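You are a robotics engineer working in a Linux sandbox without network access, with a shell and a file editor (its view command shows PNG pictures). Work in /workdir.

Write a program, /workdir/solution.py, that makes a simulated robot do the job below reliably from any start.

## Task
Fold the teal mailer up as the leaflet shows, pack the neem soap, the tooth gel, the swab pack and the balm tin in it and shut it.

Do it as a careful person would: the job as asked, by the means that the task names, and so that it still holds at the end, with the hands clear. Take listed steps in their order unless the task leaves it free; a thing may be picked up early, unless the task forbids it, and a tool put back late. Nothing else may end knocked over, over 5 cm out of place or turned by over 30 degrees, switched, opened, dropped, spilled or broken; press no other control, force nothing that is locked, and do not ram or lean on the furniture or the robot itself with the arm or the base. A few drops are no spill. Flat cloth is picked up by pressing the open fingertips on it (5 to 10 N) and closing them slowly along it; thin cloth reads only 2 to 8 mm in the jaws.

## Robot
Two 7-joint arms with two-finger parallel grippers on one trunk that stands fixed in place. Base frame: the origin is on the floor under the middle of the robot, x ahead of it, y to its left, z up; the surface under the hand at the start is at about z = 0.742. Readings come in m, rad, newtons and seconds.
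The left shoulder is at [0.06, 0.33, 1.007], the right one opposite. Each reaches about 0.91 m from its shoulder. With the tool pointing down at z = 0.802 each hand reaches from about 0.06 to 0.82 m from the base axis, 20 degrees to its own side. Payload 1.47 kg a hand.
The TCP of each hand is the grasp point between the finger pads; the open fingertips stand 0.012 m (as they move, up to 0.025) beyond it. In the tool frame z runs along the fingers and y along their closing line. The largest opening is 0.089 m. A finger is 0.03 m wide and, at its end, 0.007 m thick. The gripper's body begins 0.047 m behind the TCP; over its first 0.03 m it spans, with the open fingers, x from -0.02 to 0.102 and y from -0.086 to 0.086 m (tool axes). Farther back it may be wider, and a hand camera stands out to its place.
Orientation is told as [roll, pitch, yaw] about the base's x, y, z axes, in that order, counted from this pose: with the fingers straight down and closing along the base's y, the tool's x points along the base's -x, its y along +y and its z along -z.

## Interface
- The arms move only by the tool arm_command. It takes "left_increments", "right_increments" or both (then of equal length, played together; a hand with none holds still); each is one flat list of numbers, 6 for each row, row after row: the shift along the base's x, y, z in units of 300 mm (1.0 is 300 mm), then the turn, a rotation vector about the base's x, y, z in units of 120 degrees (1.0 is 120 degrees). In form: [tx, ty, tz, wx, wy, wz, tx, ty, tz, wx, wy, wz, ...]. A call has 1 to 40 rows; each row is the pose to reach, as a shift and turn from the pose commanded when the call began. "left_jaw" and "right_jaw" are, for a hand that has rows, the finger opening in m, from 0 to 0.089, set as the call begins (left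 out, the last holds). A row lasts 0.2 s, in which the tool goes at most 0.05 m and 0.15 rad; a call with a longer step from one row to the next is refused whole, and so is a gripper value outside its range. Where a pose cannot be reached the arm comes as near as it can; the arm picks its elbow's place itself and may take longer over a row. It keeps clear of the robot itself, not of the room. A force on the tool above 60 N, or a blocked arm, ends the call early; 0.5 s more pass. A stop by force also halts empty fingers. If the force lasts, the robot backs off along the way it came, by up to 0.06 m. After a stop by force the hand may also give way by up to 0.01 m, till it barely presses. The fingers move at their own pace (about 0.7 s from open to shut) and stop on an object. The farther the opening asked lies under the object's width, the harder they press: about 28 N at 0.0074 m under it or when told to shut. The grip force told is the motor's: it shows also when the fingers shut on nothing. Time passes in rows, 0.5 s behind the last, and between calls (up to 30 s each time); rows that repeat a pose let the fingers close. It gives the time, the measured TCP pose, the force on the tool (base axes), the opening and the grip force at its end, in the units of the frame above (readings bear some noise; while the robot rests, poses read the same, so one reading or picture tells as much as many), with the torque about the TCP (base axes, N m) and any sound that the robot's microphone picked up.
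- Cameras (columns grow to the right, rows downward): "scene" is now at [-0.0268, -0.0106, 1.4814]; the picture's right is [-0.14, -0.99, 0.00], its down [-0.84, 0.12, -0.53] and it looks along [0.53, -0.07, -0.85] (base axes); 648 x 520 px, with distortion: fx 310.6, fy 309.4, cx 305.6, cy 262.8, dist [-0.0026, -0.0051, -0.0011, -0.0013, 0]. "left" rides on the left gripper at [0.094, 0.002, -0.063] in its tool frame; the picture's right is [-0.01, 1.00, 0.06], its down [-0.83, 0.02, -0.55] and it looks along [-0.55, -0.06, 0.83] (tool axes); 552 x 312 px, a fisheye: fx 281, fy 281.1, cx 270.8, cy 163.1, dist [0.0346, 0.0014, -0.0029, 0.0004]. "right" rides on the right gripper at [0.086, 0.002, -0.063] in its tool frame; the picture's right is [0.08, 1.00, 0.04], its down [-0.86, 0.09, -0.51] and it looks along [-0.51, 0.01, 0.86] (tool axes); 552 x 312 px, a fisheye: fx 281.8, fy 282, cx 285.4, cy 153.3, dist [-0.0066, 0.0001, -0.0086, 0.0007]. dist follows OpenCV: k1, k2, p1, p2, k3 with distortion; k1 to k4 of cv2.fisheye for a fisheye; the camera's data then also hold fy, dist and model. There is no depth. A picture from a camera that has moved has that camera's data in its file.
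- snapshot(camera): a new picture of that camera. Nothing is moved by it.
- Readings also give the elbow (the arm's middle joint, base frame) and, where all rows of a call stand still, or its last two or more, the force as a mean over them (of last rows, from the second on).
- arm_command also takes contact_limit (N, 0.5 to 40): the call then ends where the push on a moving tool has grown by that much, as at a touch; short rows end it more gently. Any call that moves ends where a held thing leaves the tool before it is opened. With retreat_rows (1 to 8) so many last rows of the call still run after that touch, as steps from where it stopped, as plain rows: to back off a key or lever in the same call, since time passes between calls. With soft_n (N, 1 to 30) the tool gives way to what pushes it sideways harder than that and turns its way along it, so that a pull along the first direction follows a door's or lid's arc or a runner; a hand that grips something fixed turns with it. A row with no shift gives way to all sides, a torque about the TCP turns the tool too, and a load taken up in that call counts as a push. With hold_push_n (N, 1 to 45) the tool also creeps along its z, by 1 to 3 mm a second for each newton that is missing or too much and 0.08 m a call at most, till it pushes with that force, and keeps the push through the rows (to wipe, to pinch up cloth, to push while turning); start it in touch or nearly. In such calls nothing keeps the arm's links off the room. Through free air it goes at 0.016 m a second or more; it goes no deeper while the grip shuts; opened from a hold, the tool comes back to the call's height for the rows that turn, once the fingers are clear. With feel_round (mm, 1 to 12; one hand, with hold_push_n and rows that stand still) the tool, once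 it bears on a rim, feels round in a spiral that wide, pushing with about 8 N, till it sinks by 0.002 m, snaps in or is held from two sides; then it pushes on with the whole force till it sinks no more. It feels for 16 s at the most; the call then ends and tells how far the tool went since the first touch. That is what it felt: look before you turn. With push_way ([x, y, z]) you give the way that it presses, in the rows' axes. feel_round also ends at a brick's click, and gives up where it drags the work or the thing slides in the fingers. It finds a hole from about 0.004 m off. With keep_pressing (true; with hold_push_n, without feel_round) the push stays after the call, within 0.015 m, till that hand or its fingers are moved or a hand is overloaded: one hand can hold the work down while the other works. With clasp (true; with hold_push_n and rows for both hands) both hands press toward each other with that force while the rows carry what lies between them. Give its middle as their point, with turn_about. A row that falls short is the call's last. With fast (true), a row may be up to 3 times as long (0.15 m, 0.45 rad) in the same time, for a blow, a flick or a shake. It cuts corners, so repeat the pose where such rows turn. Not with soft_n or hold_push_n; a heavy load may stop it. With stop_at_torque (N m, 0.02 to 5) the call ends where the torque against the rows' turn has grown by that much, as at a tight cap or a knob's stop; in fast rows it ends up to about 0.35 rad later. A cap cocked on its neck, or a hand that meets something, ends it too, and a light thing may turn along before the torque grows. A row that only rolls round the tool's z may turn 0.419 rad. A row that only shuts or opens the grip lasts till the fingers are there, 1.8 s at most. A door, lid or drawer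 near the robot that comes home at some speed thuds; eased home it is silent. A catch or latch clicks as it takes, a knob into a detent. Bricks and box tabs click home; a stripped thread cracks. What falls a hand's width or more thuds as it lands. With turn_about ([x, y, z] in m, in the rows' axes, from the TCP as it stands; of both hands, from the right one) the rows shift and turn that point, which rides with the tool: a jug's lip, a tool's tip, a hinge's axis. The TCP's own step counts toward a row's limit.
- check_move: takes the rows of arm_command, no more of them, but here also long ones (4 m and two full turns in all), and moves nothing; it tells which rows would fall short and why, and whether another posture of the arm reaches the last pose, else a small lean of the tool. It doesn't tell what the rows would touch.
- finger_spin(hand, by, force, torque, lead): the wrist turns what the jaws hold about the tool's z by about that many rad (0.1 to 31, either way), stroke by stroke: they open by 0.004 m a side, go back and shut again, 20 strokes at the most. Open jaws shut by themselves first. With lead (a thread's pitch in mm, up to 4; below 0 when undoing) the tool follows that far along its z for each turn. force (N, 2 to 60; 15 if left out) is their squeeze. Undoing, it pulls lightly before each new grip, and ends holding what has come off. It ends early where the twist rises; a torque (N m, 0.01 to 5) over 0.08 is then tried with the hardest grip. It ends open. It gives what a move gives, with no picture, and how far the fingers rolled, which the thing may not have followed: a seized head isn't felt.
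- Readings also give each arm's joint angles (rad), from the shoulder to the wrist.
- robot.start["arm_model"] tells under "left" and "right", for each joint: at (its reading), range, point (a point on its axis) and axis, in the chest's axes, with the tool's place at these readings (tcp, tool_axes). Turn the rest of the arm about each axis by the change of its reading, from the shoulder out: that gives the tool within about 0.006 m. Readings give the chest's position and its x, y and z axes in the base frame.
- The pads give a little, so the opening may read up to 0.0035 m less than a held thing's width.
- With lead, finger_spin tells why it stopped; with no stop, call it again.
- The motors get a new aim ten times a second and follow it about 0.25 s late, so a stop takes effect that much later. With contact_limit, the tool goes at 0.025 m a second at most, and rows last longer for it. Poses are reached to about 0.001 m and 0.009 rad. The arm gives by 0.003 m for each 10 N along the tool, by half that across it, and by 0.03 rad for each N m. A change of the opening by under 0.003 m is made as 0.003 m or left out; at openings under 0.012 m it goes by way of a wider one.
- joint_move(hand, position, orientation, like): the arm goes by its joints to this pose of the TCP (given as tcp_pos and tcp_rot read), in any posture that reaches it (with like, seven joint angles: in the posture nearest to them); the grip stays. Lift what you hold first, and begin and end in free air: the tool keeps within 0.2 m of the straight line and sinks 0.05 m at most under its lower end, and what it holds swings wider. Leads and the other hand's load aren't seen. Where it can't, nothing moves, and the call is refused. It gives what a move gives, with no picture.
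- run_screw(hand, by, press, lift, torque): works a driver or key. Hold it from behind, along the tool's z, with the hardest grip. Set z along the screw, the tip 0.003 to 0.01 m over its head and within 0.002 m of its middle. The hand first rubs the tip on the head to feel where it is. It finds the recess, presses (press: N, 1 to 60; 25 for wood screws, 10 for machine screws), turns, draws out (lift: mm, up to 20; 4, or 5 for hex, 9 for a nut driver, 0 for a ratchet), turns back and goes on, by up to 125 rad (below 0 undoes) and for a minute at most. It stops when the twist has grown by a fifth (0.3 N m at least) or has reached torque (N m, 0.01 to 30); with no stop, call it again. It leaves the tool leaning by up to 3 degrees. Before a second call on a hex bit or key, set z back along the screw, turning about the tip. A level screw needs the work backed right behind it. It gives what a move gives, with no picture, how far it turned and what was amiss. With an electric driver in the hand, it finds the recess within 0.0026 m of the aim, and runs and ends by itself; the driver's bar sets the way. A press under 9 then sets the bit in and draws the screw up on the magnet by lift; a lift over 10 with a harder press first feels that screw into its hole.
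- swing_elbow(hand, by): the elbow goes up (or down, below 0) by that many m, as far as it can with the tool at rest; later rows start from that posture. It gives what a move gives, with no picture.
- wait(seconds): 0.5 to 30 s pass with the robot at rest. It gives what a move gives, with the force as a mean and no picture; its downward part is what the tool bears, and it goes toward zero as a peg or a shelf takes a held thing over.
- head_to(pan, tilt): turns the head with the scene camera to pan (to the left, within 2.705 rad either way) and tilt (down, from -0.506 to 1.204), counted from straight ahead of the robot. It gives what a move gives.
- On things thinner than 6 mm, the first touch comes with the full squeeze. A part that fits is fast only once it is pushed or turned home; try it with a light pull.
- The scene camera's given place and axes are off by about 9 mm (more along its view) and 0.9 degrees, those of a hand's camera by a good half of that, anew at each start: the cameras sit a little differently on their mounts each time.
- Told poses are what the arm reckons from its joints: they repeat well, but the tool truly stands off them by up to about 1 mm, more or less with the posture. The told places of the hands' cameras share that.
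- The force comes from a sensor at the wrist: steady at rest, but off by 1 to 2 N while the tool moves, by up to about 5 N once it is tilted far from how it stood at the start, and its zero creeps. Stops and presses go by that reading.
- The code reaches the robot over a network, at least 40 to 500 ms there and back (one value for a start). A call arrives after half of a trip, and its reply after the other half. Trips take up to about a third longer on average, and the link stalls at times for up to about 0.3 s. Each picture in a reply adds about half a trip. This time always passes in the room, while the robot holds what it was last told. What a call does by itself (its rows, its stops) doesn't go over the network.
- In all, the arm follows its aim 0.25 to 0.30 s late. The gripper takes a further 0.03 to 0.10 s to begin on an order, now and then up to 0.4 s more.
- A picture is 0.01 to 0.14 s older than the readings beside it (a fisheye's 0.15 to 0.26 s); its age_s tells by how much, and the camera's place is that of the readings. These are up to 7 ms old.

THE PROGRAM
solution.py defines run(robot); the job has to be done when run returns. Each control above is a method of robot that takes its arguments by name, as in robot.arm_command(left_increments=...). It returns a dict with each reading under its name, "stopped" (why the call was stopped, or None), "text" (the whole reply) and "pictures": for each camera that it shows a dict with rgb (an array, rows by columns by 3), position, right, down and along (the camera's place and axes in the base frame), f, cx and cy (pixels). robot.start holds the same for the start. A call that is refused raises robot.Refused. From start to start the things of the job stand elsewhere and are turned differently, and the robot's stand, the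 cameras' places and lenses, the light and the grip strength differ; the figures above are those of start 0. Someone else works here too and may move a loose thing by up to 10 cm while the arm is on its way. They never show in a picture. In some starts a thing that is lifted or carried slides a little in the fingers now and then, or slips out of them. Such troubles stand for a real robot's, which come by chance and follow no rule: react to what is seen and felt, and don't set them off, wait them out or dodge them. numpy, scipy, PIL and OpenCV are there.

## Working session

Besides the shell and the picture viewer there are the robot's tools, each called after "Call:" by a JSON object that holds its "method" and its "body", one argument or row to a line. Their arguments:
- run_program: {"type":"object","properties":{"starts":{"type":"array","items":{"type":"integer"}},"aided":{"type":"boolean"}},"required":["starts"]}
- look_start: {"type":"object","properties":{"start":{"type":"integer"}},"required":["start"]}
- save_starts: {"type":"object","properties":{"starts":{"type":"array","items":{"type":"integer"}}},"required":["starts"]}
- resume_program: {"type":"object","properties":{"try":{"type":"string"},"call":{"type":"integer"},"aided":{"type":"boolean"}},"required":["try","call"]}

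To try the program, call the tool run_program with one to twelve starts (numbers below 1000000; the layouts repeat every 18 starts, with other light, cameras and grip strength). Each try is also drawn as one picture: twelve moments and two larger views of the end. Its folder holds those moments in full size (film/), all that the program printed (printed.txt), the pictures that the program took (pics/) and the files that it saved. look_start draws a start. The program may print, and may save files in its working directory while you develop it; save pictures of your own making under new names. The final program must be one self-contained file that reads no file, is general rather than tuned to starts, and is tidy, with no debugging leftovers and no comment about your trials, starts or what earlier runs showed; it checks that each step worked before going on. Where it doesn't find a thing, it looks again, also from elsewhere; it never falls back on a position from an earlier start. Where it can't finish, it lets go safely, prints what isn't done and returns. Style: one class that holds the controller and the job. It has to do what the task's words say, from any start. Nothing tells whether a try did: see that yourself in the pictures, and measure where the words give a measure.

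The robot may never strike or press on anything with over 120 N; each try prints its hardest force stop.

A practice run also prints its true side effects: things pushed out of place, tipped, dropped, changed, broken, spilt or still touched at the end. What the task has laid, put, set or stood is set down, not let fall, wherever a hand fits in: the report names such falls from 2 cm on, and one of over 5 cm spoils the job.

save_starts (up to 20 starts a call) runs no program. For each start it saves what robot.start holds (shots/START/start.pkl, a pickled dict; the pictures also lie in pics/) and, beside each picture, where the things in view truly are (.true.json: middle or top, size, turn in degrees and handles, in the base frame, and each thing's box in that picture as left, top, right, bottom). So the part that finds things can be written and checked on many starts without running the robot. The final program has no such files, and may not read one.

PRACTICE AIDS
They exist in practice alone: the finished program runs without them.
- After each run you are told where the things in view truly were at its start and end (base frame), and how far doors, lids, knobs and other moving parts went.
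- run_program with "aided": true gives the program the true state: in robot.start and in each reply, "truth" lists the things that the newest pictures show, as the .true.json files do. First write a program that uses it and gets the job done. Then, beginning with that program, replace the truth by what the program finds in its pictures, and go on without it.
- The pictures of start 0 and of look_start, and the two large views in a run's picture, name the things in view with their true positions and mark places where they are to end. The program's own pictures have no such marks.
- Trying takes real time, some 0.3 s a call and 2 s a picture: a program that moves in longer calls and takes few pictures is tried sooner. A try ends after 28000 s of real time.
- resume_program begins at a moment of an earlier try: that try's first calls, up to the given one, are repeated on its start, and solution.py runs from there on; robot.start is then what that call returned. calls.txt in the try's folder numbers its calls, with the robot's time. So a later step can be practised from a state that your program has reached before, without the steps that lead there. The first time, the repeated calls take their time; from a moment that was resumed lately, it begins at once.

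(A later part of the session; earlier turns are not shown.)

```bash
cd /workdir; ./la | tail -n +4 | cut -c1-150
```

```text
  locate 491 [441.   -2] 0.4 90 err [1.  0] 0.4 [90] 
492 lower_lid R[-0,50,175]w40g0 BW=90
493 lower_lid R[0,50,153]F[2,-1,6]w40g1 FW=90 TUCK=92
494 lower_lid R[-0,-48,68]F[0,1,2]w40g0 LID=79 Rfe=89 TUCK=78
495 lower_lid R[-0,-49,68]F[1,1,2]w40g0 
496 lower_lid R[199,-24,180]F[1,0,0]w40g0 
497 inspect R[230,0,120]F[-1,-1,1]w40g0 Riw=87
498 inspect L[-240,0,125]w88g0 
499 inspect L[-240,0,125]w88g0 R[239,0,125]F[-1,-1,0]w88g0 
  locate 502 [441.   -3] -179.3 47/67/73/73/61/24/70/72 err [ 1.  -0] -179.3 [90, 88] M[0,1,1]y179t0 LID=47
503 tuck_lid L[240,-1,125]w88g0 
FAILED a move was refused: it found no way there; nothing moved ['  File "solution.py", line 247, in swing', '                        orientation=angl
## end call 503 t=926
```

```bash
cd /workdir && wc -l src/*.py && cat src/a_head.py src/b_motion.py
```

```text
  137 src/a_head.py
  134 src/b_motion.py
  210 src/c_vision.py
  157 src/d_survey.py
  131 src/e_goods.py
   73 src/f_slide.py
  225 src/g_fold.py
   91 src/h_pack.py
  100 src/i_shut.py
   29 src/y_job.py
   91 src/z_dev.py
    4 src/z_exp.py
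 1382 total
"""Fold a flat roll-end mailer, pack four toiletries in it and shut it.

Lengths are in mm, angles in degrees, poses are 4x4 matrices in the base frame.
The mailer's frame lies on the table under the middle of its floor, with u to
the right, v toward the lid and z up.  A hand, or a side of the mailer, is named
by its sign: +1 is right, -1 is left.

A crease keeps only about 0.6 of the angle at which it was held, so each panel
that has to stand by itself is bent far past upright and held there a while.
"""
import cv2
import numpy as np
from scipy.spatial.transform import Rotation

RIGHT, LEFT = 1, -1
HANDS = {RIGHT: "right", LEFT: "left"}
U, V, Z = np.eye(3)

# The mailer: board thickness, creases round the floor, height of the walls.
BOARD, SIDE, END, WALL = 3.0, 98.2, 52.4, 49.0
RIM = WALL + BOARD / 2
LID = 102.0
SIDE_MIDDLE, INSIDE_U, INSIDE_V = 94.75, 89.8, 50.9
HUB = 37 * V  # the middle of the smallest circle round the flat blank
DWELL = 25    # rows for which a bent crease is held
TRIES = 5     # for each step of the job

# Its panels: parent, direction in which each lies from its crease, outline when flat.
EAR = [(94.8, 55.5), (141, 56), (144, 60), (144, 84), (120, 98.5), (94.8, 100)]
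WING = [(87, 104.5), (95, 105.5), (105, 111), (117, 124), (128.5, 147), (128.5, 183), (87, 197.5)]
FLAP = [(83, 203.2), (83, 225), (79, 238), (71, 245), (60, 247)]
PANELS = {
    "floor": (None, V, [(SIDE, -END), (SIDE, END), (-SIDE, END), (-SIDE, -END)]),
    "front": ("floor", -V, [(94.8, -END), (94.8, -100.8), (-94.8, -100.8), (-94.8, -END)]),
    "back": ("floor", V, [(94.8, END), (94.8, 101.3), (-94.8, 101.3), (-94.8, END)]),
    "lid": ("back", V, [(87, 101.3), (87, 203.2), (-87, 203.2), (-87, 101.3)]),
    "flap": ("lid", V, FLAP + [(-u, v) for u, v in FLAP[::-1]]),
    **{(name, s): (parent, s * U, [(s * u, v) for u, v in outline])
       for s in HANDS for name, parent, outline in (
           ("front ear", "front", [(u, -v) for u, v in EAR]),
           ("back ear", "back", EAR),
           ("wing", "lid", WING),
           ("outer", "floor", [(SIDE, -54), (147.2, -54), (147.2, 54), (SIDE, 54)]),
           ("top", ("outer", s), [(147.2, -50), (154.1, -50), (154.1, 50), (147.2, 50)]),
           ("inner", ("top", s), [(154.1, -50), (203, -46.5), (203, 46.5), (154.1, 50)]))},
}

# Colours: least and greatest hue, least saturation.  Sizes are nominal and get measured.
TEAL = (145, 200, 0.28)
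SOAP, GEL, SWABS, TIN = "neem soap", "tooth gel", "swab pack", "balm tin"
COLOURS = {SOAP: (78, 135, 0.3), GEL: (-20, 20, 0.5), SWABS: (201, 250, 0.2), TIN: (28, 58, 0.6)}
SIZES = {SOAP: (68, 42, 20), GEL: (93, 27, 20), SWABS: (76, 36, 18), TIN: (48, 48, 18)}
# How each is gripped for packing: lean and shift toward the robot, away from the lid, and depth.
GRIPS = {SWABS: (17, 7, 10), SOAP: (15, 12, 8), TIN: (0, 0, 11), GEL: (0, 0, 11)}

# A finger: half its width, its thickness at the tip and 10 mm farther up.
FINGER_HALF, FINGER_TIP, FINGER_SHANK = 15.0, 7.0, 13.3
OPEN = 88.5
SHOULDERS = {s: np.array([60, -330 * s, 1007]) for s in HANDS}

# The map of the table: x and y of each cell.
CELL = 3
GRID = np.moveaxis(np.mgrid[100:1050:CELL, -700:700:CELL, 0:1], 0, -1)[:, :, 0].astype(float)


def pose(position=(0, 0, 0), turn=(0, 0, 0)):
    """The pose with this position and this rotation vector."""
    matrix = np.eye(4)
    matrix[:3, :3] = cv2.Rodrigues(np.radians(np.array(turn, float)))[0]
    matrix[:3, 3] = position
    return matrix


def about(point, turn):
    """The motion that turns by a rotation vector about a point."""
    return pose(point, turn) @ pose(-np.array(point, float))


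def apply(matrix, points):
    return np.asarray(points, float) @ matrix[:3, :3].T + matrix[:3, 3]


def between(start, end):
    """The shift and the rotation vector from one pose to another."""
    turn = Rotation.from_matrix(end[:3, :3] @ start[:3, :3].T)
    return end[:3, 3] - start[:3, 3], np.degrees(turn.as_rotvec())


def heading(matrix):
    """How far a frame is turned from the one whose v points straight ahead."""
    return np.degrees(np.arctan2(matrix[1, 1], matrix[0, 1]))


def cos_sin(angle):
    return np.array([np.cos(np.radians(angle)), np.sin(np.radians(angle))])


def unit(vectors):
    return vectors / (np.linalg.norm(vectors, axis=-1, keepdims=True) + 1e-12)


def tip_length(opening):
    """How far the fingertips stand beyond the TCP."""
    return np.sqrt(55.0 ** 2 - (opening / 2 - 9.0) ** 2) - 29.9


DOWN = pose(turn=180 * V)


def tool(u, v, z, yaw=0, lean=(0, 0), opening=0, spot=(0, 0, 0)):
    """The TCP pose that puts a spot of the fingers (tool axes, from between the tips) at u, v, z.

    At yaw 0 the jaws close along u and the camera is toward -v; lean tips the wrist toward +u, +v.
    """
    return (pose((u, v, z), (-lean[1], lean[0], 0)) @ pose(turn=(90 + yaw) * Z) @ DOWN
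            @ pose(-np.array(spot, float) - tip_length(opening) * Z))


class MailerJob:
    """Drives the robot through the job.  A step that goes wrong raises RuntimeError."""

    def __init__(self, robot):
        self.robot = robot
        self.reading = robot.start
        self.arms = robot.start["arm_model"]
        self.aim = {s: self.measured(s) for s in HANDS}      # where each hand is told to be
        self.sag = {s: 0.0 for s in HANDS}                   # error of each hand's told height
        self.mounts = {name: np.zeros(6) for name in ("scene", "left", "right")}  # camera errors
        self.table = 742.0                                   # height of the table top
        self.edge = None                                     # its near edge, x as a polynomial of y
        self.box = None                                      # pose of the mailer
        self.angles = {name: 0.0 for name in PANELS}         # its creases
        self.sizes = {name: np.array(size, float) for name, size in SIZES.items()}
        self.overbend = 157                                  # how far the back wall is pressed over
        self.pinch = {s: 21.0 for s in HANDS}                # how closely each wing is pinched to the lid
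        self.carrying = None                                 # the hand that holds a good

    # ------------------------------------------------------------------ motion

    def measured(self, s):
        matrix = pose(1000 * np.array(self.reading[HANDS[s] + "_tcp_pos"]))
        matrix[:3, :3] = Rotation.from_euler("xyz", self.reading[HANDS[s] + "_tcp_rot"]).as_matrix()
        return matrix @ DOWN

    def opening(self, s):
        return 1000 * self.reading[HANDS[s] + "_gripper_width"]

    def fingertips(self, s):
        return apply(self.measured(s), tip_length(self.opening(s)) * Z) - self.sag[s] * Z

    def at(self, *place, **how):
        """A tool pose given in the mailer's frame."""
        return self.box @ tool(*place, **how)

    def shifted(self, matrix, u=0, v=0, z=0):
        return pose(self.box[:3, :3] @ (u, v, z)) @ matrix

    def call(self, control, **arguments):
        """Run one control of the robot and return why it stopped early, if it did."""
        try:
            self.reading = getattr(self.robot, control)(**arguments)
        except self.robot.Refused as refusal:
            raise RuntimeError(f"a move was refused: {refusal}") from refusal
        short = [s for s in HANDS if HANDS[s] + " hand out of reach" in self.reading["text"]]
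        for s in HANDS if self.reading["stopped"] else short:
            self.aim[s] = pose(-self.sag[s] * Z) @ self.measured(s)
        if short:
            raise RuntimeError(f"the {HANDS[short[0]]} hand fell short of its aim")
        return self.reading["stopped"]

    def move(self, paths, jaws=None, step=40, hold=0, touch=None):
        """Take hands along equally long lists of poses, at most step mm a row.

        hold adds rows at rest.  With touch (N) the move ends at a contact and returns True.
        """
        rows, last = [], dict(self.aim)
        for goals in zip(*paths.values()):
            legs = {s: between(last[s], goal) for s, goal in zip(paths, goals)}
            count = int(max(max(np.linalg.norm(shift) / step, np.linalg.norm(turn) / 7.5)
                            for shift, turn in legs.values()) - 1e-6) + 1
            rows += [{s: pose(shift * part) @ about(last[s][:3, 3], turn * part) @ last[s]
                      for s, (shift, turn) in legs.items()} for part in np.arange(1, count + 1) / count]
            last = rows[-1]
        rows += [last] * hold
        options = {HANDS[s] + "_jaw": float(np.clip(width, 0, OPEN)) / 1000 for s, width in (jaws or {}).items()}
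        if touch:
            options["contact_limit"] = touch
        while rows:
            batch, before = rows[:40], dict(self.aim)
            for s in batch[0]:
                legs = [between(self.aim[s], row[s]) for row in batch]
                options[HANDS[s] + "_increments"] = np.ravel([(shift / 300, turn / 120) for shift, turn in legs]).tolist()
            stopped = self.call("arm_command", **options)
            if not stopped:
                self.aim.update(batch[-1])
                rows = rows[40:]
            elif "left the tool" in stopped and not self.carrying:
                # Card that springs off the fingers reads as a lost load: go on from that row.
                rows = [{**before, **row} for row in rows[min(int(stopped.split()[3]), len(batch)) - 1:]]
            elif touch and "left the tool" not in stopped:
                return True
            else:
                raise RuntimeError(stopped)
        return False

    def go(self, s, *path, jaw=None, **how):
        """move() for one hand; without a path it stays where it is."""
        return self.move({s: path or [self.aim[s]]}, None if jaw is None else {s: jaw}, **how)

    def reach(self, s, *path):
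        """Go slowly where nothing should be in the way."""
        if self.go(s, *path, step=5, touch=6):
            raise RuntimeError(f"the {HANDS[s]} hand met something on its way")

    def posture(self, s, goal):
        """Joint angles that reach the goal with the elbow straight up, and how far they miss it."""
        arm = {key: np.array(value) for key, value in self.arms[HANDS[s]].items()}
        chest = np.array(self.reading["chest position"])
        points, axes = 1000 * (arm["point"] + chest), unit(arm["axis"])
        home = pose(1000 * (arm["tcp"] + chest), np.degrees(Rotation.from_matrix(arm["tool_axes"].T).as_rotvec()))
        wrist = apply(goal, -250 * Z) - points[1]
        found = []
        for roll in (-2, 0, 2):
            joints = np.array([s * np.arctan2(wrist[1], wrist[0]), 0, 0, 2.1, 0, 1, roll])
            for _ in range(30):
                chain, lines = np.eye(4), []
                for point, axis, angle in zip(points, axes, np.degrees(joints - arm["at"])):
                    lines.append((apply(chain, point), chain[:3, :3] @ axis))
                    chain = chain @ about(point, axis * angle)
                reached = chain @ home
                shift, turn = between(reached, goal)
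                slopes = np.array([[*np.cross(axis, reached[:3, 3] - point) / 1000, *axis] for point, axis in lines]).T
                slopes[:, 2] = 0
                change = slopes.T @ np.linalg.solve(slopes @ slopes.T + 1e-4 * np.eye(6), [*shift / 1000, *np.radians(turn)])
                joints = np.clip(joints + change / max(1, abs(change).max() / 0.3), *arm["range"].T)
                if abs(change).max() < 1e-3:
                    break
            found.append((joints, np.linalg.norm(shift) + np.linalg.norm(turn)))
        return min(found, key=lambda entry: round(entry[1]) + abs(entry[0][4]) / 10)

    def swing(self, s, goal):
        """Go through free air by the joints, which also unwinds the wrist."""
        shift, turn = between(self.aim[s], goal)
        if np.linalg.norm(shift) + np.linalg.norm(turn) < 1:
            return
        angles = Rotation.from_matrix((goal @ DOWN)[:3, :3]).as_euler("xyz")
        stopped = self.call("joint_move", hand=HANDS[s], position=((goal[:3, 3] + self.sag[s] * Z) / 1000).tolist(),
                            orientation=angles.tolist(), like=self.posture(s, goal)[0].tolist())
        if stopped:
            raise RuntimeError(stopped)
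        self.aim[s] = goal

    def stand_back(self, *hands):
        """Take hands up and out of the head camera's view of the table."""
        for s in hands or HANDS:
            self.swing(s, pose((340, -400 * s, self.table + 260), -60 * s * Z) @ DOWN)

    def lookout(self, s):
        """The pose beside the half-folded mailer in which a hand waits, with its camera on the mailer."""
        return self.at(230 * s, 0, 120, yaw=-90 * s, lean=(60 * s, 0))

    def beside(self, s, matrix):
        """The pose with the fingertips of lookout(), turned like the given one."""
        return pose(apply(self.lookout(s) - matrix, tip_length(0) * Z)) @ matrix

    def come_in(self, s, *path, **how):
        self.swing(s, self.beside(s, path[0]))
        self.go(s, *path, **how)

    def withdraw(self, s, *path):
        self.go(s, *path, self.beside(s, (self.aim[s], *path)[-1]))
```

```bash
cd /workdir && cat src/c_vision.py src/d_survey.py
```

```text
    # ------------------------------------------------------------------ vision

    def snap(self, name):
        shot = dict(self.robot.snapshot(camera=name)["pictures"][name], name=name)
        shot["rgb"] = cv2.GaussianBlur(shot["rgb"].astype(np.float32) / 255, (0, 0), 0.7)
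        shot["pose"] = pose(1000 * np.array(shot["position"]))
        shot["pose"][:3, :3] = np.transpose([shot["right"], shot["down"], shot["along"]])
        return shot

    def camera(self, shot, mounts=None):
        error = (mounts or self.mounts)[shot["name"]]
        return shot["pose"] @ pose(error[:3], error[3:])

    @staticmethod
    def project(shot, camera, points):
        x, y, z = np.moveaxis(apply(np.linalg.inv(camera), points), -1, 0)
        k = shot["dist"]
        if shot["model"] == "fisheye":
            radius = np.hypot(x, y) + 1e-9
            angle = np.minimum(np.arctan2(radius, z), 1.4)
            scale = angle * np.polyval([*k[::-1], 1], angle ** 2) / radius
            a, b = x * scale, y * scale
        else:
            x, y = np.clip([x, y] / np.maximum(z, 1), -1.5, 1.5)
            square = x * x + y * y
            scale = np.polyval([k[4], k[1], k[0], 1], square)
            a = x * scale + 2 * k[2] * x * y + k[3] * (square + 2 * x * x)
            b = y * scale + 2 * k[3] * x * y + k[2] * (square + 2 * y * y)
        return np.stack([shot["cx"] + shot["f"] * a, shot["cy"] + shot["fy"] * b], -1)

    @staticmethod
    def sample(image, pixels):
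        pixels = pixels.astype(np.float32)
        return cv2.remap(image, pixels[..., 0], pixels[..., 1], cv2.INTER_LINEAR)

    @staticmethod
    def coloured(image, colour):
        low, high, least = colour
        hue, saturation, value = np.moveaxis(cv2.cvtColor(image, cv2.COLOR_RGB2HSV), -1, 0)
        return (((hue - low) % 360 < high - low) & (saturation > least) & (value > 0.06)).astype(np.uint8)

    def from_above(self, shot, height):
        """The picture as a map of the plane at a height over the table, on GRID."""
        return self.sample(shot["rgb"], self.project(shot, self.camera(shot), GRID + (self.table + height) * Z))

    def fit(self, trace, start, spread, reaches=(8, 5, 3, 2, 2)):
        """Adjust parameters until a model's outline lies on the edges in the pictures.

        trace(x) yields, for each picture, an image that is about 1 on the thing and 0 beside it,
        a function from parameters to the pixels of the outline, and the outward normals there.
        Returns the parameters and the share of the outline that was found.
        """
        start, spread = np.array(start, float), np.array(spread, float)
        x, share = start.copy(), 0.0
        for reach in reaches:
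            slopes, gaps, count = [np.zeros((0, len(x)))], [[]], 0
            offsets = np.arange(-reach - 1.5, reach + 1.6, 0.5)
            for image, outline, normals in trace(x):
                pixels = outline(x)
                in_view = np.all((pixels > reach + 2) & (pixels < np.array(image.shape[::-1]) - reach - 3), axis=1)
                if not in_view.any():
                    continue
                profile = self.sample(image, pixels[:, None] + offsets[:, None] * normals[:, None])
                fall = profile[:, :-4] - profile[:, 4:]
                peaks = fall[:, 1:-1] * (fall[:, 1:-1] >= np.maximum(np.maximum(fall[:, :-2], fall[:, 2:]), 0.12))
                best = np.argmax(peaks * (1 - 0.4 * abs(offsets[3:-3]) / reach), axis=1)
                before, peak, after = (fall[np.arange(len(best)), best + k] for k in range(3))
                found = in_view & peaks.any(axis=1)
                gaps.append((offsets[best + 3] + 0.25 * (after - before) / (2 * peak - before - after + 1e-9))[found])
                slopes.append(np.transpose([100 * np.sum((outline(x + nudge / 100) - pixels) * normals, axis=1)
                                            for nudge in np.diag(spread)])[found])
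                count += in_view.sum()
            slopes, gaps = np.concatenate(slopes), np.concatenate(gaps)
            change = np.zeros(len(x))
            for _ in range(6):
                weighted = slopes.T / (1 + ((gaps - slopes @ change) * 4 / reach) ** 2) * (2 / reach) ** 2
                change = np.linalg.solve(weighted @ slopes + np.eye(len(x)), weighted @ gaps - (x - start) / spread)
            x += change * spread
            share = np.sum(abs(gaps - slopes @ change) < 1.5) / max(count, 1)
        return x, share

    @staticmethod
    def panel_poses(box, angles):
        """For each panel, the motion from its outline when flat to its middle plane now."""
        poses = {None: box @ pose(BOARD / 2 * Z)}
        for name, (parent, outward, outline) in PANELS.items():
            axis = np.array([outward[1], -outward[0], 0])
            poses[name] = poses[parent] @ about((*outline[0], 0), angles[name] * axis)
        return poses

    @staticmethod
    def depth(poses, eye, rays):
        """How far each ray from the eye goes until it meets a panel."""
        nearest = np.full(len(rays), np.inf)
        for name, (_, _, outline) in PANELS.items():
            origin, local = apply(np.linalg.inv(poses[name]), eye), rays @ poses[name][:3, :3]
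            way = (np.sign(origin[2]) * BOARD / 2 - origin[2]) / (local[:, 2] + 1e-12)
            corners = np.array(outline, float)
            to_hit = (origin + way[:, None] * local)[:, None, :2] - corners
            edges = np.roll(corners, -1, axis=0) - corners
            sides = edges[:, 0] * to_hit[..., 1] - edges[:, 1] * to_hit[..., 0]
            hit = (way > 0) & (np.all(sides > 0, axis=1) | np.all(sides < 0, axis=1))
            nearest[hit] = np.minimum(nearest, way)[hit]
        return nearest

    def trace_mailer(self, shot, model, x):
        """The visible outline of the mailer, for fit(); model(x) gives its panels and the camera errors."""
        poses, mounts = model(x)
        camera = self.camera(shot, mounts)
        eye, index, marks, along, outward = camera[:3, 3], [], [], [], []
        for number, (name, (_, _, outline)) in enumerate(PANELS.items()):
            face = np.sign(apply(np.linalg.inv(poses[name]), eye)[2]) * BOARD / 2
            corners = np.array([(u, v, face) for u, v in outline])
            for a, b in zip(corners, np.roll(corners, -1, axis=0)):
                count = round(np.linalg.norm(b - a) / 6)
                index += [number] * count
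                marks += [(*(a + (b - a) * (k + 0.5) / count), 1) for k in range(count)]
                along += [poses[name][:3, :3] @ unit(b - a)] * count
                outward += [poses[name][:3, :3] @ (a - corners.mean(axis=0))] * count
        index, marks, along = np.array(index), np.array(marks), np.array(along)

        def placed(panels):
            return np.einsum("nij,nj->ni", np.array([panels[name][:3] for name in PANELS])[index], marks)

        points = placed(poses)
        far = np.linalg.norm(points - eye, axis=1)
        beside = unit(np.cross(points - eye, along))
        beside *= np.sign(np.sum(beside * outward, axis=1, keepdims=True))
        shown = ((self.depth(poses, eye, unit(points - eye)) > far - 2)
                 & (self.depth(poses, eye, unit(points + 6 * beside - eye)) > far + 15))
        pixels = self.project(shot, camera, points)
        normals = unit(self.project(shot, camera, points + along) - pixels)[:, ::-1] * (1, -1)
        normals *= np.sign(np.sum(normals * (self.project(shot, camera, points + beside) - pixels), axis=1, keepdims=True))

        def outline_at(values):
            panels, errors = model(values)
            return self.project(shot, self.camera(shot, errors), placed(panels)[shown])

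        teal = shot["rgb"] @ np.float32([-1, 0.5, 0.5]) / (cv2.blur(shot["rgb"].sum(axis=2), (61, 61)) + 0.1)
        return teal / 0.2, outline_at, normals[shown]

    def footprint(self, box, eye=None):
        """The mailer as a mask on GRID, seen from straight above or cast on the table from an eye."""
        mask, poses = np.zeros(GRID.shape[:2], np.uint8), self.panel_poses(box, self.angles)
        for name, (_, _, outline) in PANELS.items():
            points = apply(poses[name], [(u, v, 0) for u, v in outline])
            if eye is not None:
                points = eye + (points - eye) * (eye[2] - self.table) / (eye[2] - points[:, 2:])
            cv2.fillConvexPoly(mask, np.round((points - GRID[0, 0])[:, 1::-1] / CELL).astype(np.int32), 1)
        return mask

    def search_mailer(self, shot):
        """The mailer's rough pose, from its teal shape anywhere on the table."""
        teal = self.coloured(self.from_above(shot, 0), TEAL).astype(np.float32)
        matches = []
        for yaw in range(0, 360, 4):
            box = pose((500, 0, self.table), yaw * Z)
            mask = self.footprint(box, self.camera(shot)[:3, 3])
            halo = cv2.dilate(mask, np.ones((9, 9)))
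            column, row, width, height = cv2.boundingRect(halo)
            template = (2.0 * mask - halo)[row:row + height, column:column + width].astype(np.float32)
            _, score, _, place = cv2.minMaxLoc(cv2.matchTemplate(teal, template, cv2.TM_CCORR))
            shift = CELL * np.array([place[1] - row, place[0] - column, 0])
            matches.append((score - 0.4 * mask.sum(), pose(shift) @ box))
        return max(matches, key=lambda match: match[0])[1]

    def fit_mailer(self, shots, box, angles):
        """Refine the mailer's pose and the angles of its half-folded creases; also returns the share found."""
        creases = [name for name, angle in angles.items() if angle % 90]

        def unpack(x):
            return box @ pose((x[0], x[1], 0), x[2] * Z), {**angles, **dict(zip(creases, x[3:]))}

        def model(x):
            return self.panel_poses(*unpack(x)), self.mounts

        best, share = self.fit(lambda x: [self.trace_mailer(shot, model, x) for shot in shots],
                               [0, 0, 0, *(angles[name] for name in creases)],
                               [8, 8, 4] + [6] * len(creases), (10, 6, 4, 3, 2))
        return (*unpack(best), share)

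    def mismatch(self, shots, box, angles):
        """In how many pixels the mailer's silhouette and the teal of the pictures differ."""
        poses, count = self.panel_poses(box, angles), 0
        for shot in shots:
            silhouette = np.zeros(shot["rgb"].shape[:2], np.uint8)
            for name, (_, _, outline) in PANELS.items():
                corners = np.array([(u, v, 0) for u, v in outline])
                border = np.linspace(corners, np.roll(corners, -1, axis=0), 6, axis=1).reshape(-1, 3)
                pixels = self.project(shot, self.camera(shot), apply(poses[name], border))
                cv2.fillPoly(silhouette, [np.round(pixels).astype(np.int32)], 1)
            count += np.sum(silhouette != self.coloured(shot["rgb"], TEAL))
        return count

    def calibrate(self, shots):
        """Find how the cameras sit on their mounts, with the flat blank as the target."""
        def unpack(x):
            return self.box @ pose((x[0], x[1], 0), x[2] * Z), dict(zip(self.mounts, x[3:].reshape(3, 6)))

        def model(x):
            box, mounts = unpack(x)
            return self.panel_poses(box, self.angles), mounts

        best, share = self.fit(lambda x: [self.trace_mailer(shot, model, x) for shot in shots], np.zeros(21),
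                               [20, 20, 5] + [8, 8, 8, 1, 1, 1] * 3, (24, 18, 12, 8, 5, 3, 2, 2))
        if share < 0.6:
            raise RuntimeError("the cameras do not agree on the blank")
        self.box, self.mounts = unpack(best)
        return share

    def find_edge(self, shot):
        """The table's near edge: the straight line along which the picture turns from dark to bright."""
        bright = self.from_above(shot, 0).sum(axis=2)
        x, y = np.meshgrid(np.arange(190.0, 600.0), np.arange(-400.0, 400.0, 8), indexing="ij")
        lines = []
        for slope in np.arange(-0.45, 0.45, 0.01):
            cells = (np.stack([y, x + slope * y], -1) - GRID[0, 0, 1::-1]) / CELL
            strips = self.sample(bright, cells)
            rise = np.median(strips[6:] - strips[:-6], axis=1)
            lines.append((rise.max(), slope, rise))
        strongest, slope, rise = max(lines, key=lambda line: line[0])
        if strongest < 0.03:
            raise RuntimeError("the table's edge was not found")
        # The table's side shows as a second step just short of the top's own edge.
        steps = [k for k in range(rise.argmax(), min(rise.argmax() + 22, len(rise) - 1))
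                 if rise[k] >= max(rise[k - 1], rise[k + 1], 0.25 * strongest)]
        return np.poly1d([slope, x[steps[-1] + 3, 0]])

    def spot_goods(self, shot, names, floor=0.0):
        """Rough poses (u along the length, origin under the middle) of the named goods that a picture shows."""
        view, inward = self.from_above(shot, floor + 13), GRID[..., 0] - self.edge(GRID[..., 1])
        goods = {}
        for name in names:
            mask = self.coloured(view, COLOURS[name]) * ((inward > -30) & (inward < 560))
            for operation, size in ((cv2.MORPH_CLOSE, 5), (cv2.MORPH_OPEN, 3), (cv2.MORPH_CLOSE, 15)):  # print, specks, glare
                mask = cv2.morphologyEx(mask, operation, cv2.getStructuringElement(cv2.MORPH_ELLIPSE, (size, size)))
            length, width, _ = self.sizes[name]
            matches = []
            for contour in cv2.findContours(mask, cv2.RETR_EXTERNAL, cv2.CHAIN_APPROX_SIMPLE)[0]:
                middle, sides, turn = cv2.minAreaRect((contour[:, 0, ::-1] * CELL + GRID[0, 0, :2]).astype(np.float32))
                misfit = abs(max(sides) - length) + abs(min(sides) - width)
                if misfit < 0.5 * (length + width):
                    matches.append((misfit, pose((*middle, self.table + floor), (turn + 90 * (sides[1] > sides[0])) * Z)))
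            if matches:
                goods[name] = min(matches, key=lambda match: match[0])[1]
        return goods

    def fit_good(self, shot, name, good, spread):
        """Refine a good's pose and size; spread gives the freedom of shift, turn and scale (percent)."""
        if name == TIN:
            rim = cos_sin(np.arange(0, 360, 15)).T / 2
        else:
            rim = np.array([(1, 1), (-1, 1), (-1, -1), (1, -1)]) / 2
        corners = np.array([(*corner, z) for corner in rim for z in (0, 1)])

        def unpack(x):
            return good @ pose(x[:3], x[3:6]), self.sizes[name] * (1 + x[6] / 100 * (U + V))

        def pixels(x):
            placed, size = unpack(x)
            return self.project(shot, self.camera(shot), apply(placed, corners * size))

        # Print and glare leave holes in the colour, so its convex hull is what the outline is fitted to.
        near, image = np.zeros((2, *shot["rgb"].shape[:2]), np.uint8)
        cv2.fillConvexPoly(near, cv2.convexHull(pixels(np.zeros(7)).astype(np.int32)), 1)
        near = cv2.dilate(near, np.ones((41, 41))) * self.coloured(shot["rgb"], COLOURS[name])
        blob = cv2.findNonZero(cv2.morphologyEx(near, cv2.MORPH_OPEN, np.ones((3, 3))))
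        if blob is not None:
            cv2.fillConvexPoly(image, cv2.convexHull(blob), 1)
        image = cv2.GaussianBlur(image.astype(np.float32), (0, 0), 1)

        def trace(x):
            points = pixels(x)
            hull = cv2.convexHull(points.astype(np.float32), returnPoints=False)[:, 0]
            marks, normals = [], []
            for a, b in zip(hull, np.roll(hull, -1)):
                count = 1 + int(np.linalg.norm(points[b] - points[a]) / 4)
                marks += [corners[a] + (corners[b] - corners[a]) * (k + 0.5) / count for k in range(count)]
                normals += [unit(points[b] - points[a])[::-1] * (1, -1)] * count

            def outline_at(values):
                placed, size = unpack(values)
                return self.project(shot, self.camera(shot), apply(placed, marks * size))

            yield image, outline_at, np.array(normals)

        best, share = self.fit(trace, np.zeros(7), np.add(spread, 0.01), (16, 12, 8, 5, 3, 3))
        return (*unpack(best), share)

    # ------------------------------------------------------------------ survey

    def look_for_blank(self):
        """Turn the head until it sees the flat blank, and return its rough pose."""
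        for pan in (0, 0.3, -0.3):
            self.call("head_to", pan=pan, tilt=1.0)
            shot = self.snap("scene")
            box = self.search_mailer(shot)
            if self.coloured(self.from_above(shot, 0), TEAL)[self.footprint(box) > 0].mean() > 0.7:
                return box
        raise RuntimeError("the flat mailer was not found")

    def survey(self):
        """Find the table's height by touch, then the errors of the cameras and the table's edge."""
        self.stand_back()
        self.box = self.look_for_blank()
        middle, heights, shots = apply(self.box, HUB), {}, []
        for s in HANDS:
            way = (SHOULDERS[s] - middle) * (1, 1, 0)

            def over(toward, height, yaw):
                return pose(middle + toward * unit(way) + height * Z, -s * yaw * Z) @ DOWN

            self.swing(s, over(60, 100, 40))
            self.go(s, over(60, 50, 40), jaw=0, step=15, hold=1)
            if not self.go(s, over(60, 0, 40), step=2.5, touch=4):
                raise RuntimeError("the table was not felt")
            heights[s] = self.fingertips(s)[2] + self.sag[s] - BOARD
            self.go(s, over(60, 120, 40), jaw=OPEN)
            nearer = max(40, np.linalg.norm(way) - 520)
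            for view in (over(nearer, 210, 10), over(nearer + 60, 130, 90), over(nearer, 210, 175)):
                self.swing(s, view)
                self.go(s, hold=1)
                shots.append(self.snap(HANDS[s]))
            self.stand_back(s)
        shots.append(self.snap("scene"))
        if np.linalg.norm(between(self.search_mailer(shots[-1]), self.box)[0]) > 8 or np.ptp([*heights.values()]) > 2.5:
            raise RuntimeError("the blank moved while it was measured")
        self.table = np.mean([*heights.values()])
        self.sag = {s: heights[s] - self.table for s in HANDS}
        self.aim = {s: pose(-self.sag[s] * Z) @ self.measured(s) for s in HANDS}
        self.box = self.search_mailer(shots[0])
        self.calibrate(shots)
        self.edge = self.find_edge(shots[-1])

    def locate(self, *states, hands=()):
        """Measure where the mailer is and which of some states (crease angles) it is in."""
        for _ in range(2):
            shots = [self.snap(name) for name in ("scene", *(HANDS[s] for s in hands))]

            def best_fit(start):
                return min((self.fit_mailer(shots, start, {**self.angles, **state}) for state in states or [{}]),
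                           key=lambda fit: self.mismatch(shots, *fit[:2]))

            box, angles, share = best_fit(self.box)
            if share < 0.85:
                elsewhere = best_fit(self.search_mailer(shots[0]))
                box, angles, share = elsewhere if elsewhere[2] > share + 0.05 else (box, angles, share)
            if share > 0.45:
                self.box = box
                self.angles.update({name: angles[name] for name in ("back", *(states[0] if states else ()))})
                return
        raise RuntimeError("the mailer does not look as it should")

    def confirm_place(self):
        """Once a hand is on the mailer, make sure that nobody moved it meanwhile."""
        expected = self.box
        self.locate()
        shift, turn = between(expected, self.box)
        if np.linalg.norm(shift) > 8 or np.linalg.norm(turn) > 4:
            raise RuntimeError("the mailer has moved")

    def inspect(self, *states):
        """locate() with all three cameras."""
        for s in HANDS:
            self.swing(s, self.lookout(s))
        self.move({s: [self.aim[s]] for s in HANDS}, dict.fromkeys(HANDS, OPEN), hold=2)
        self.locate(*states, hands=HANDS)
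```

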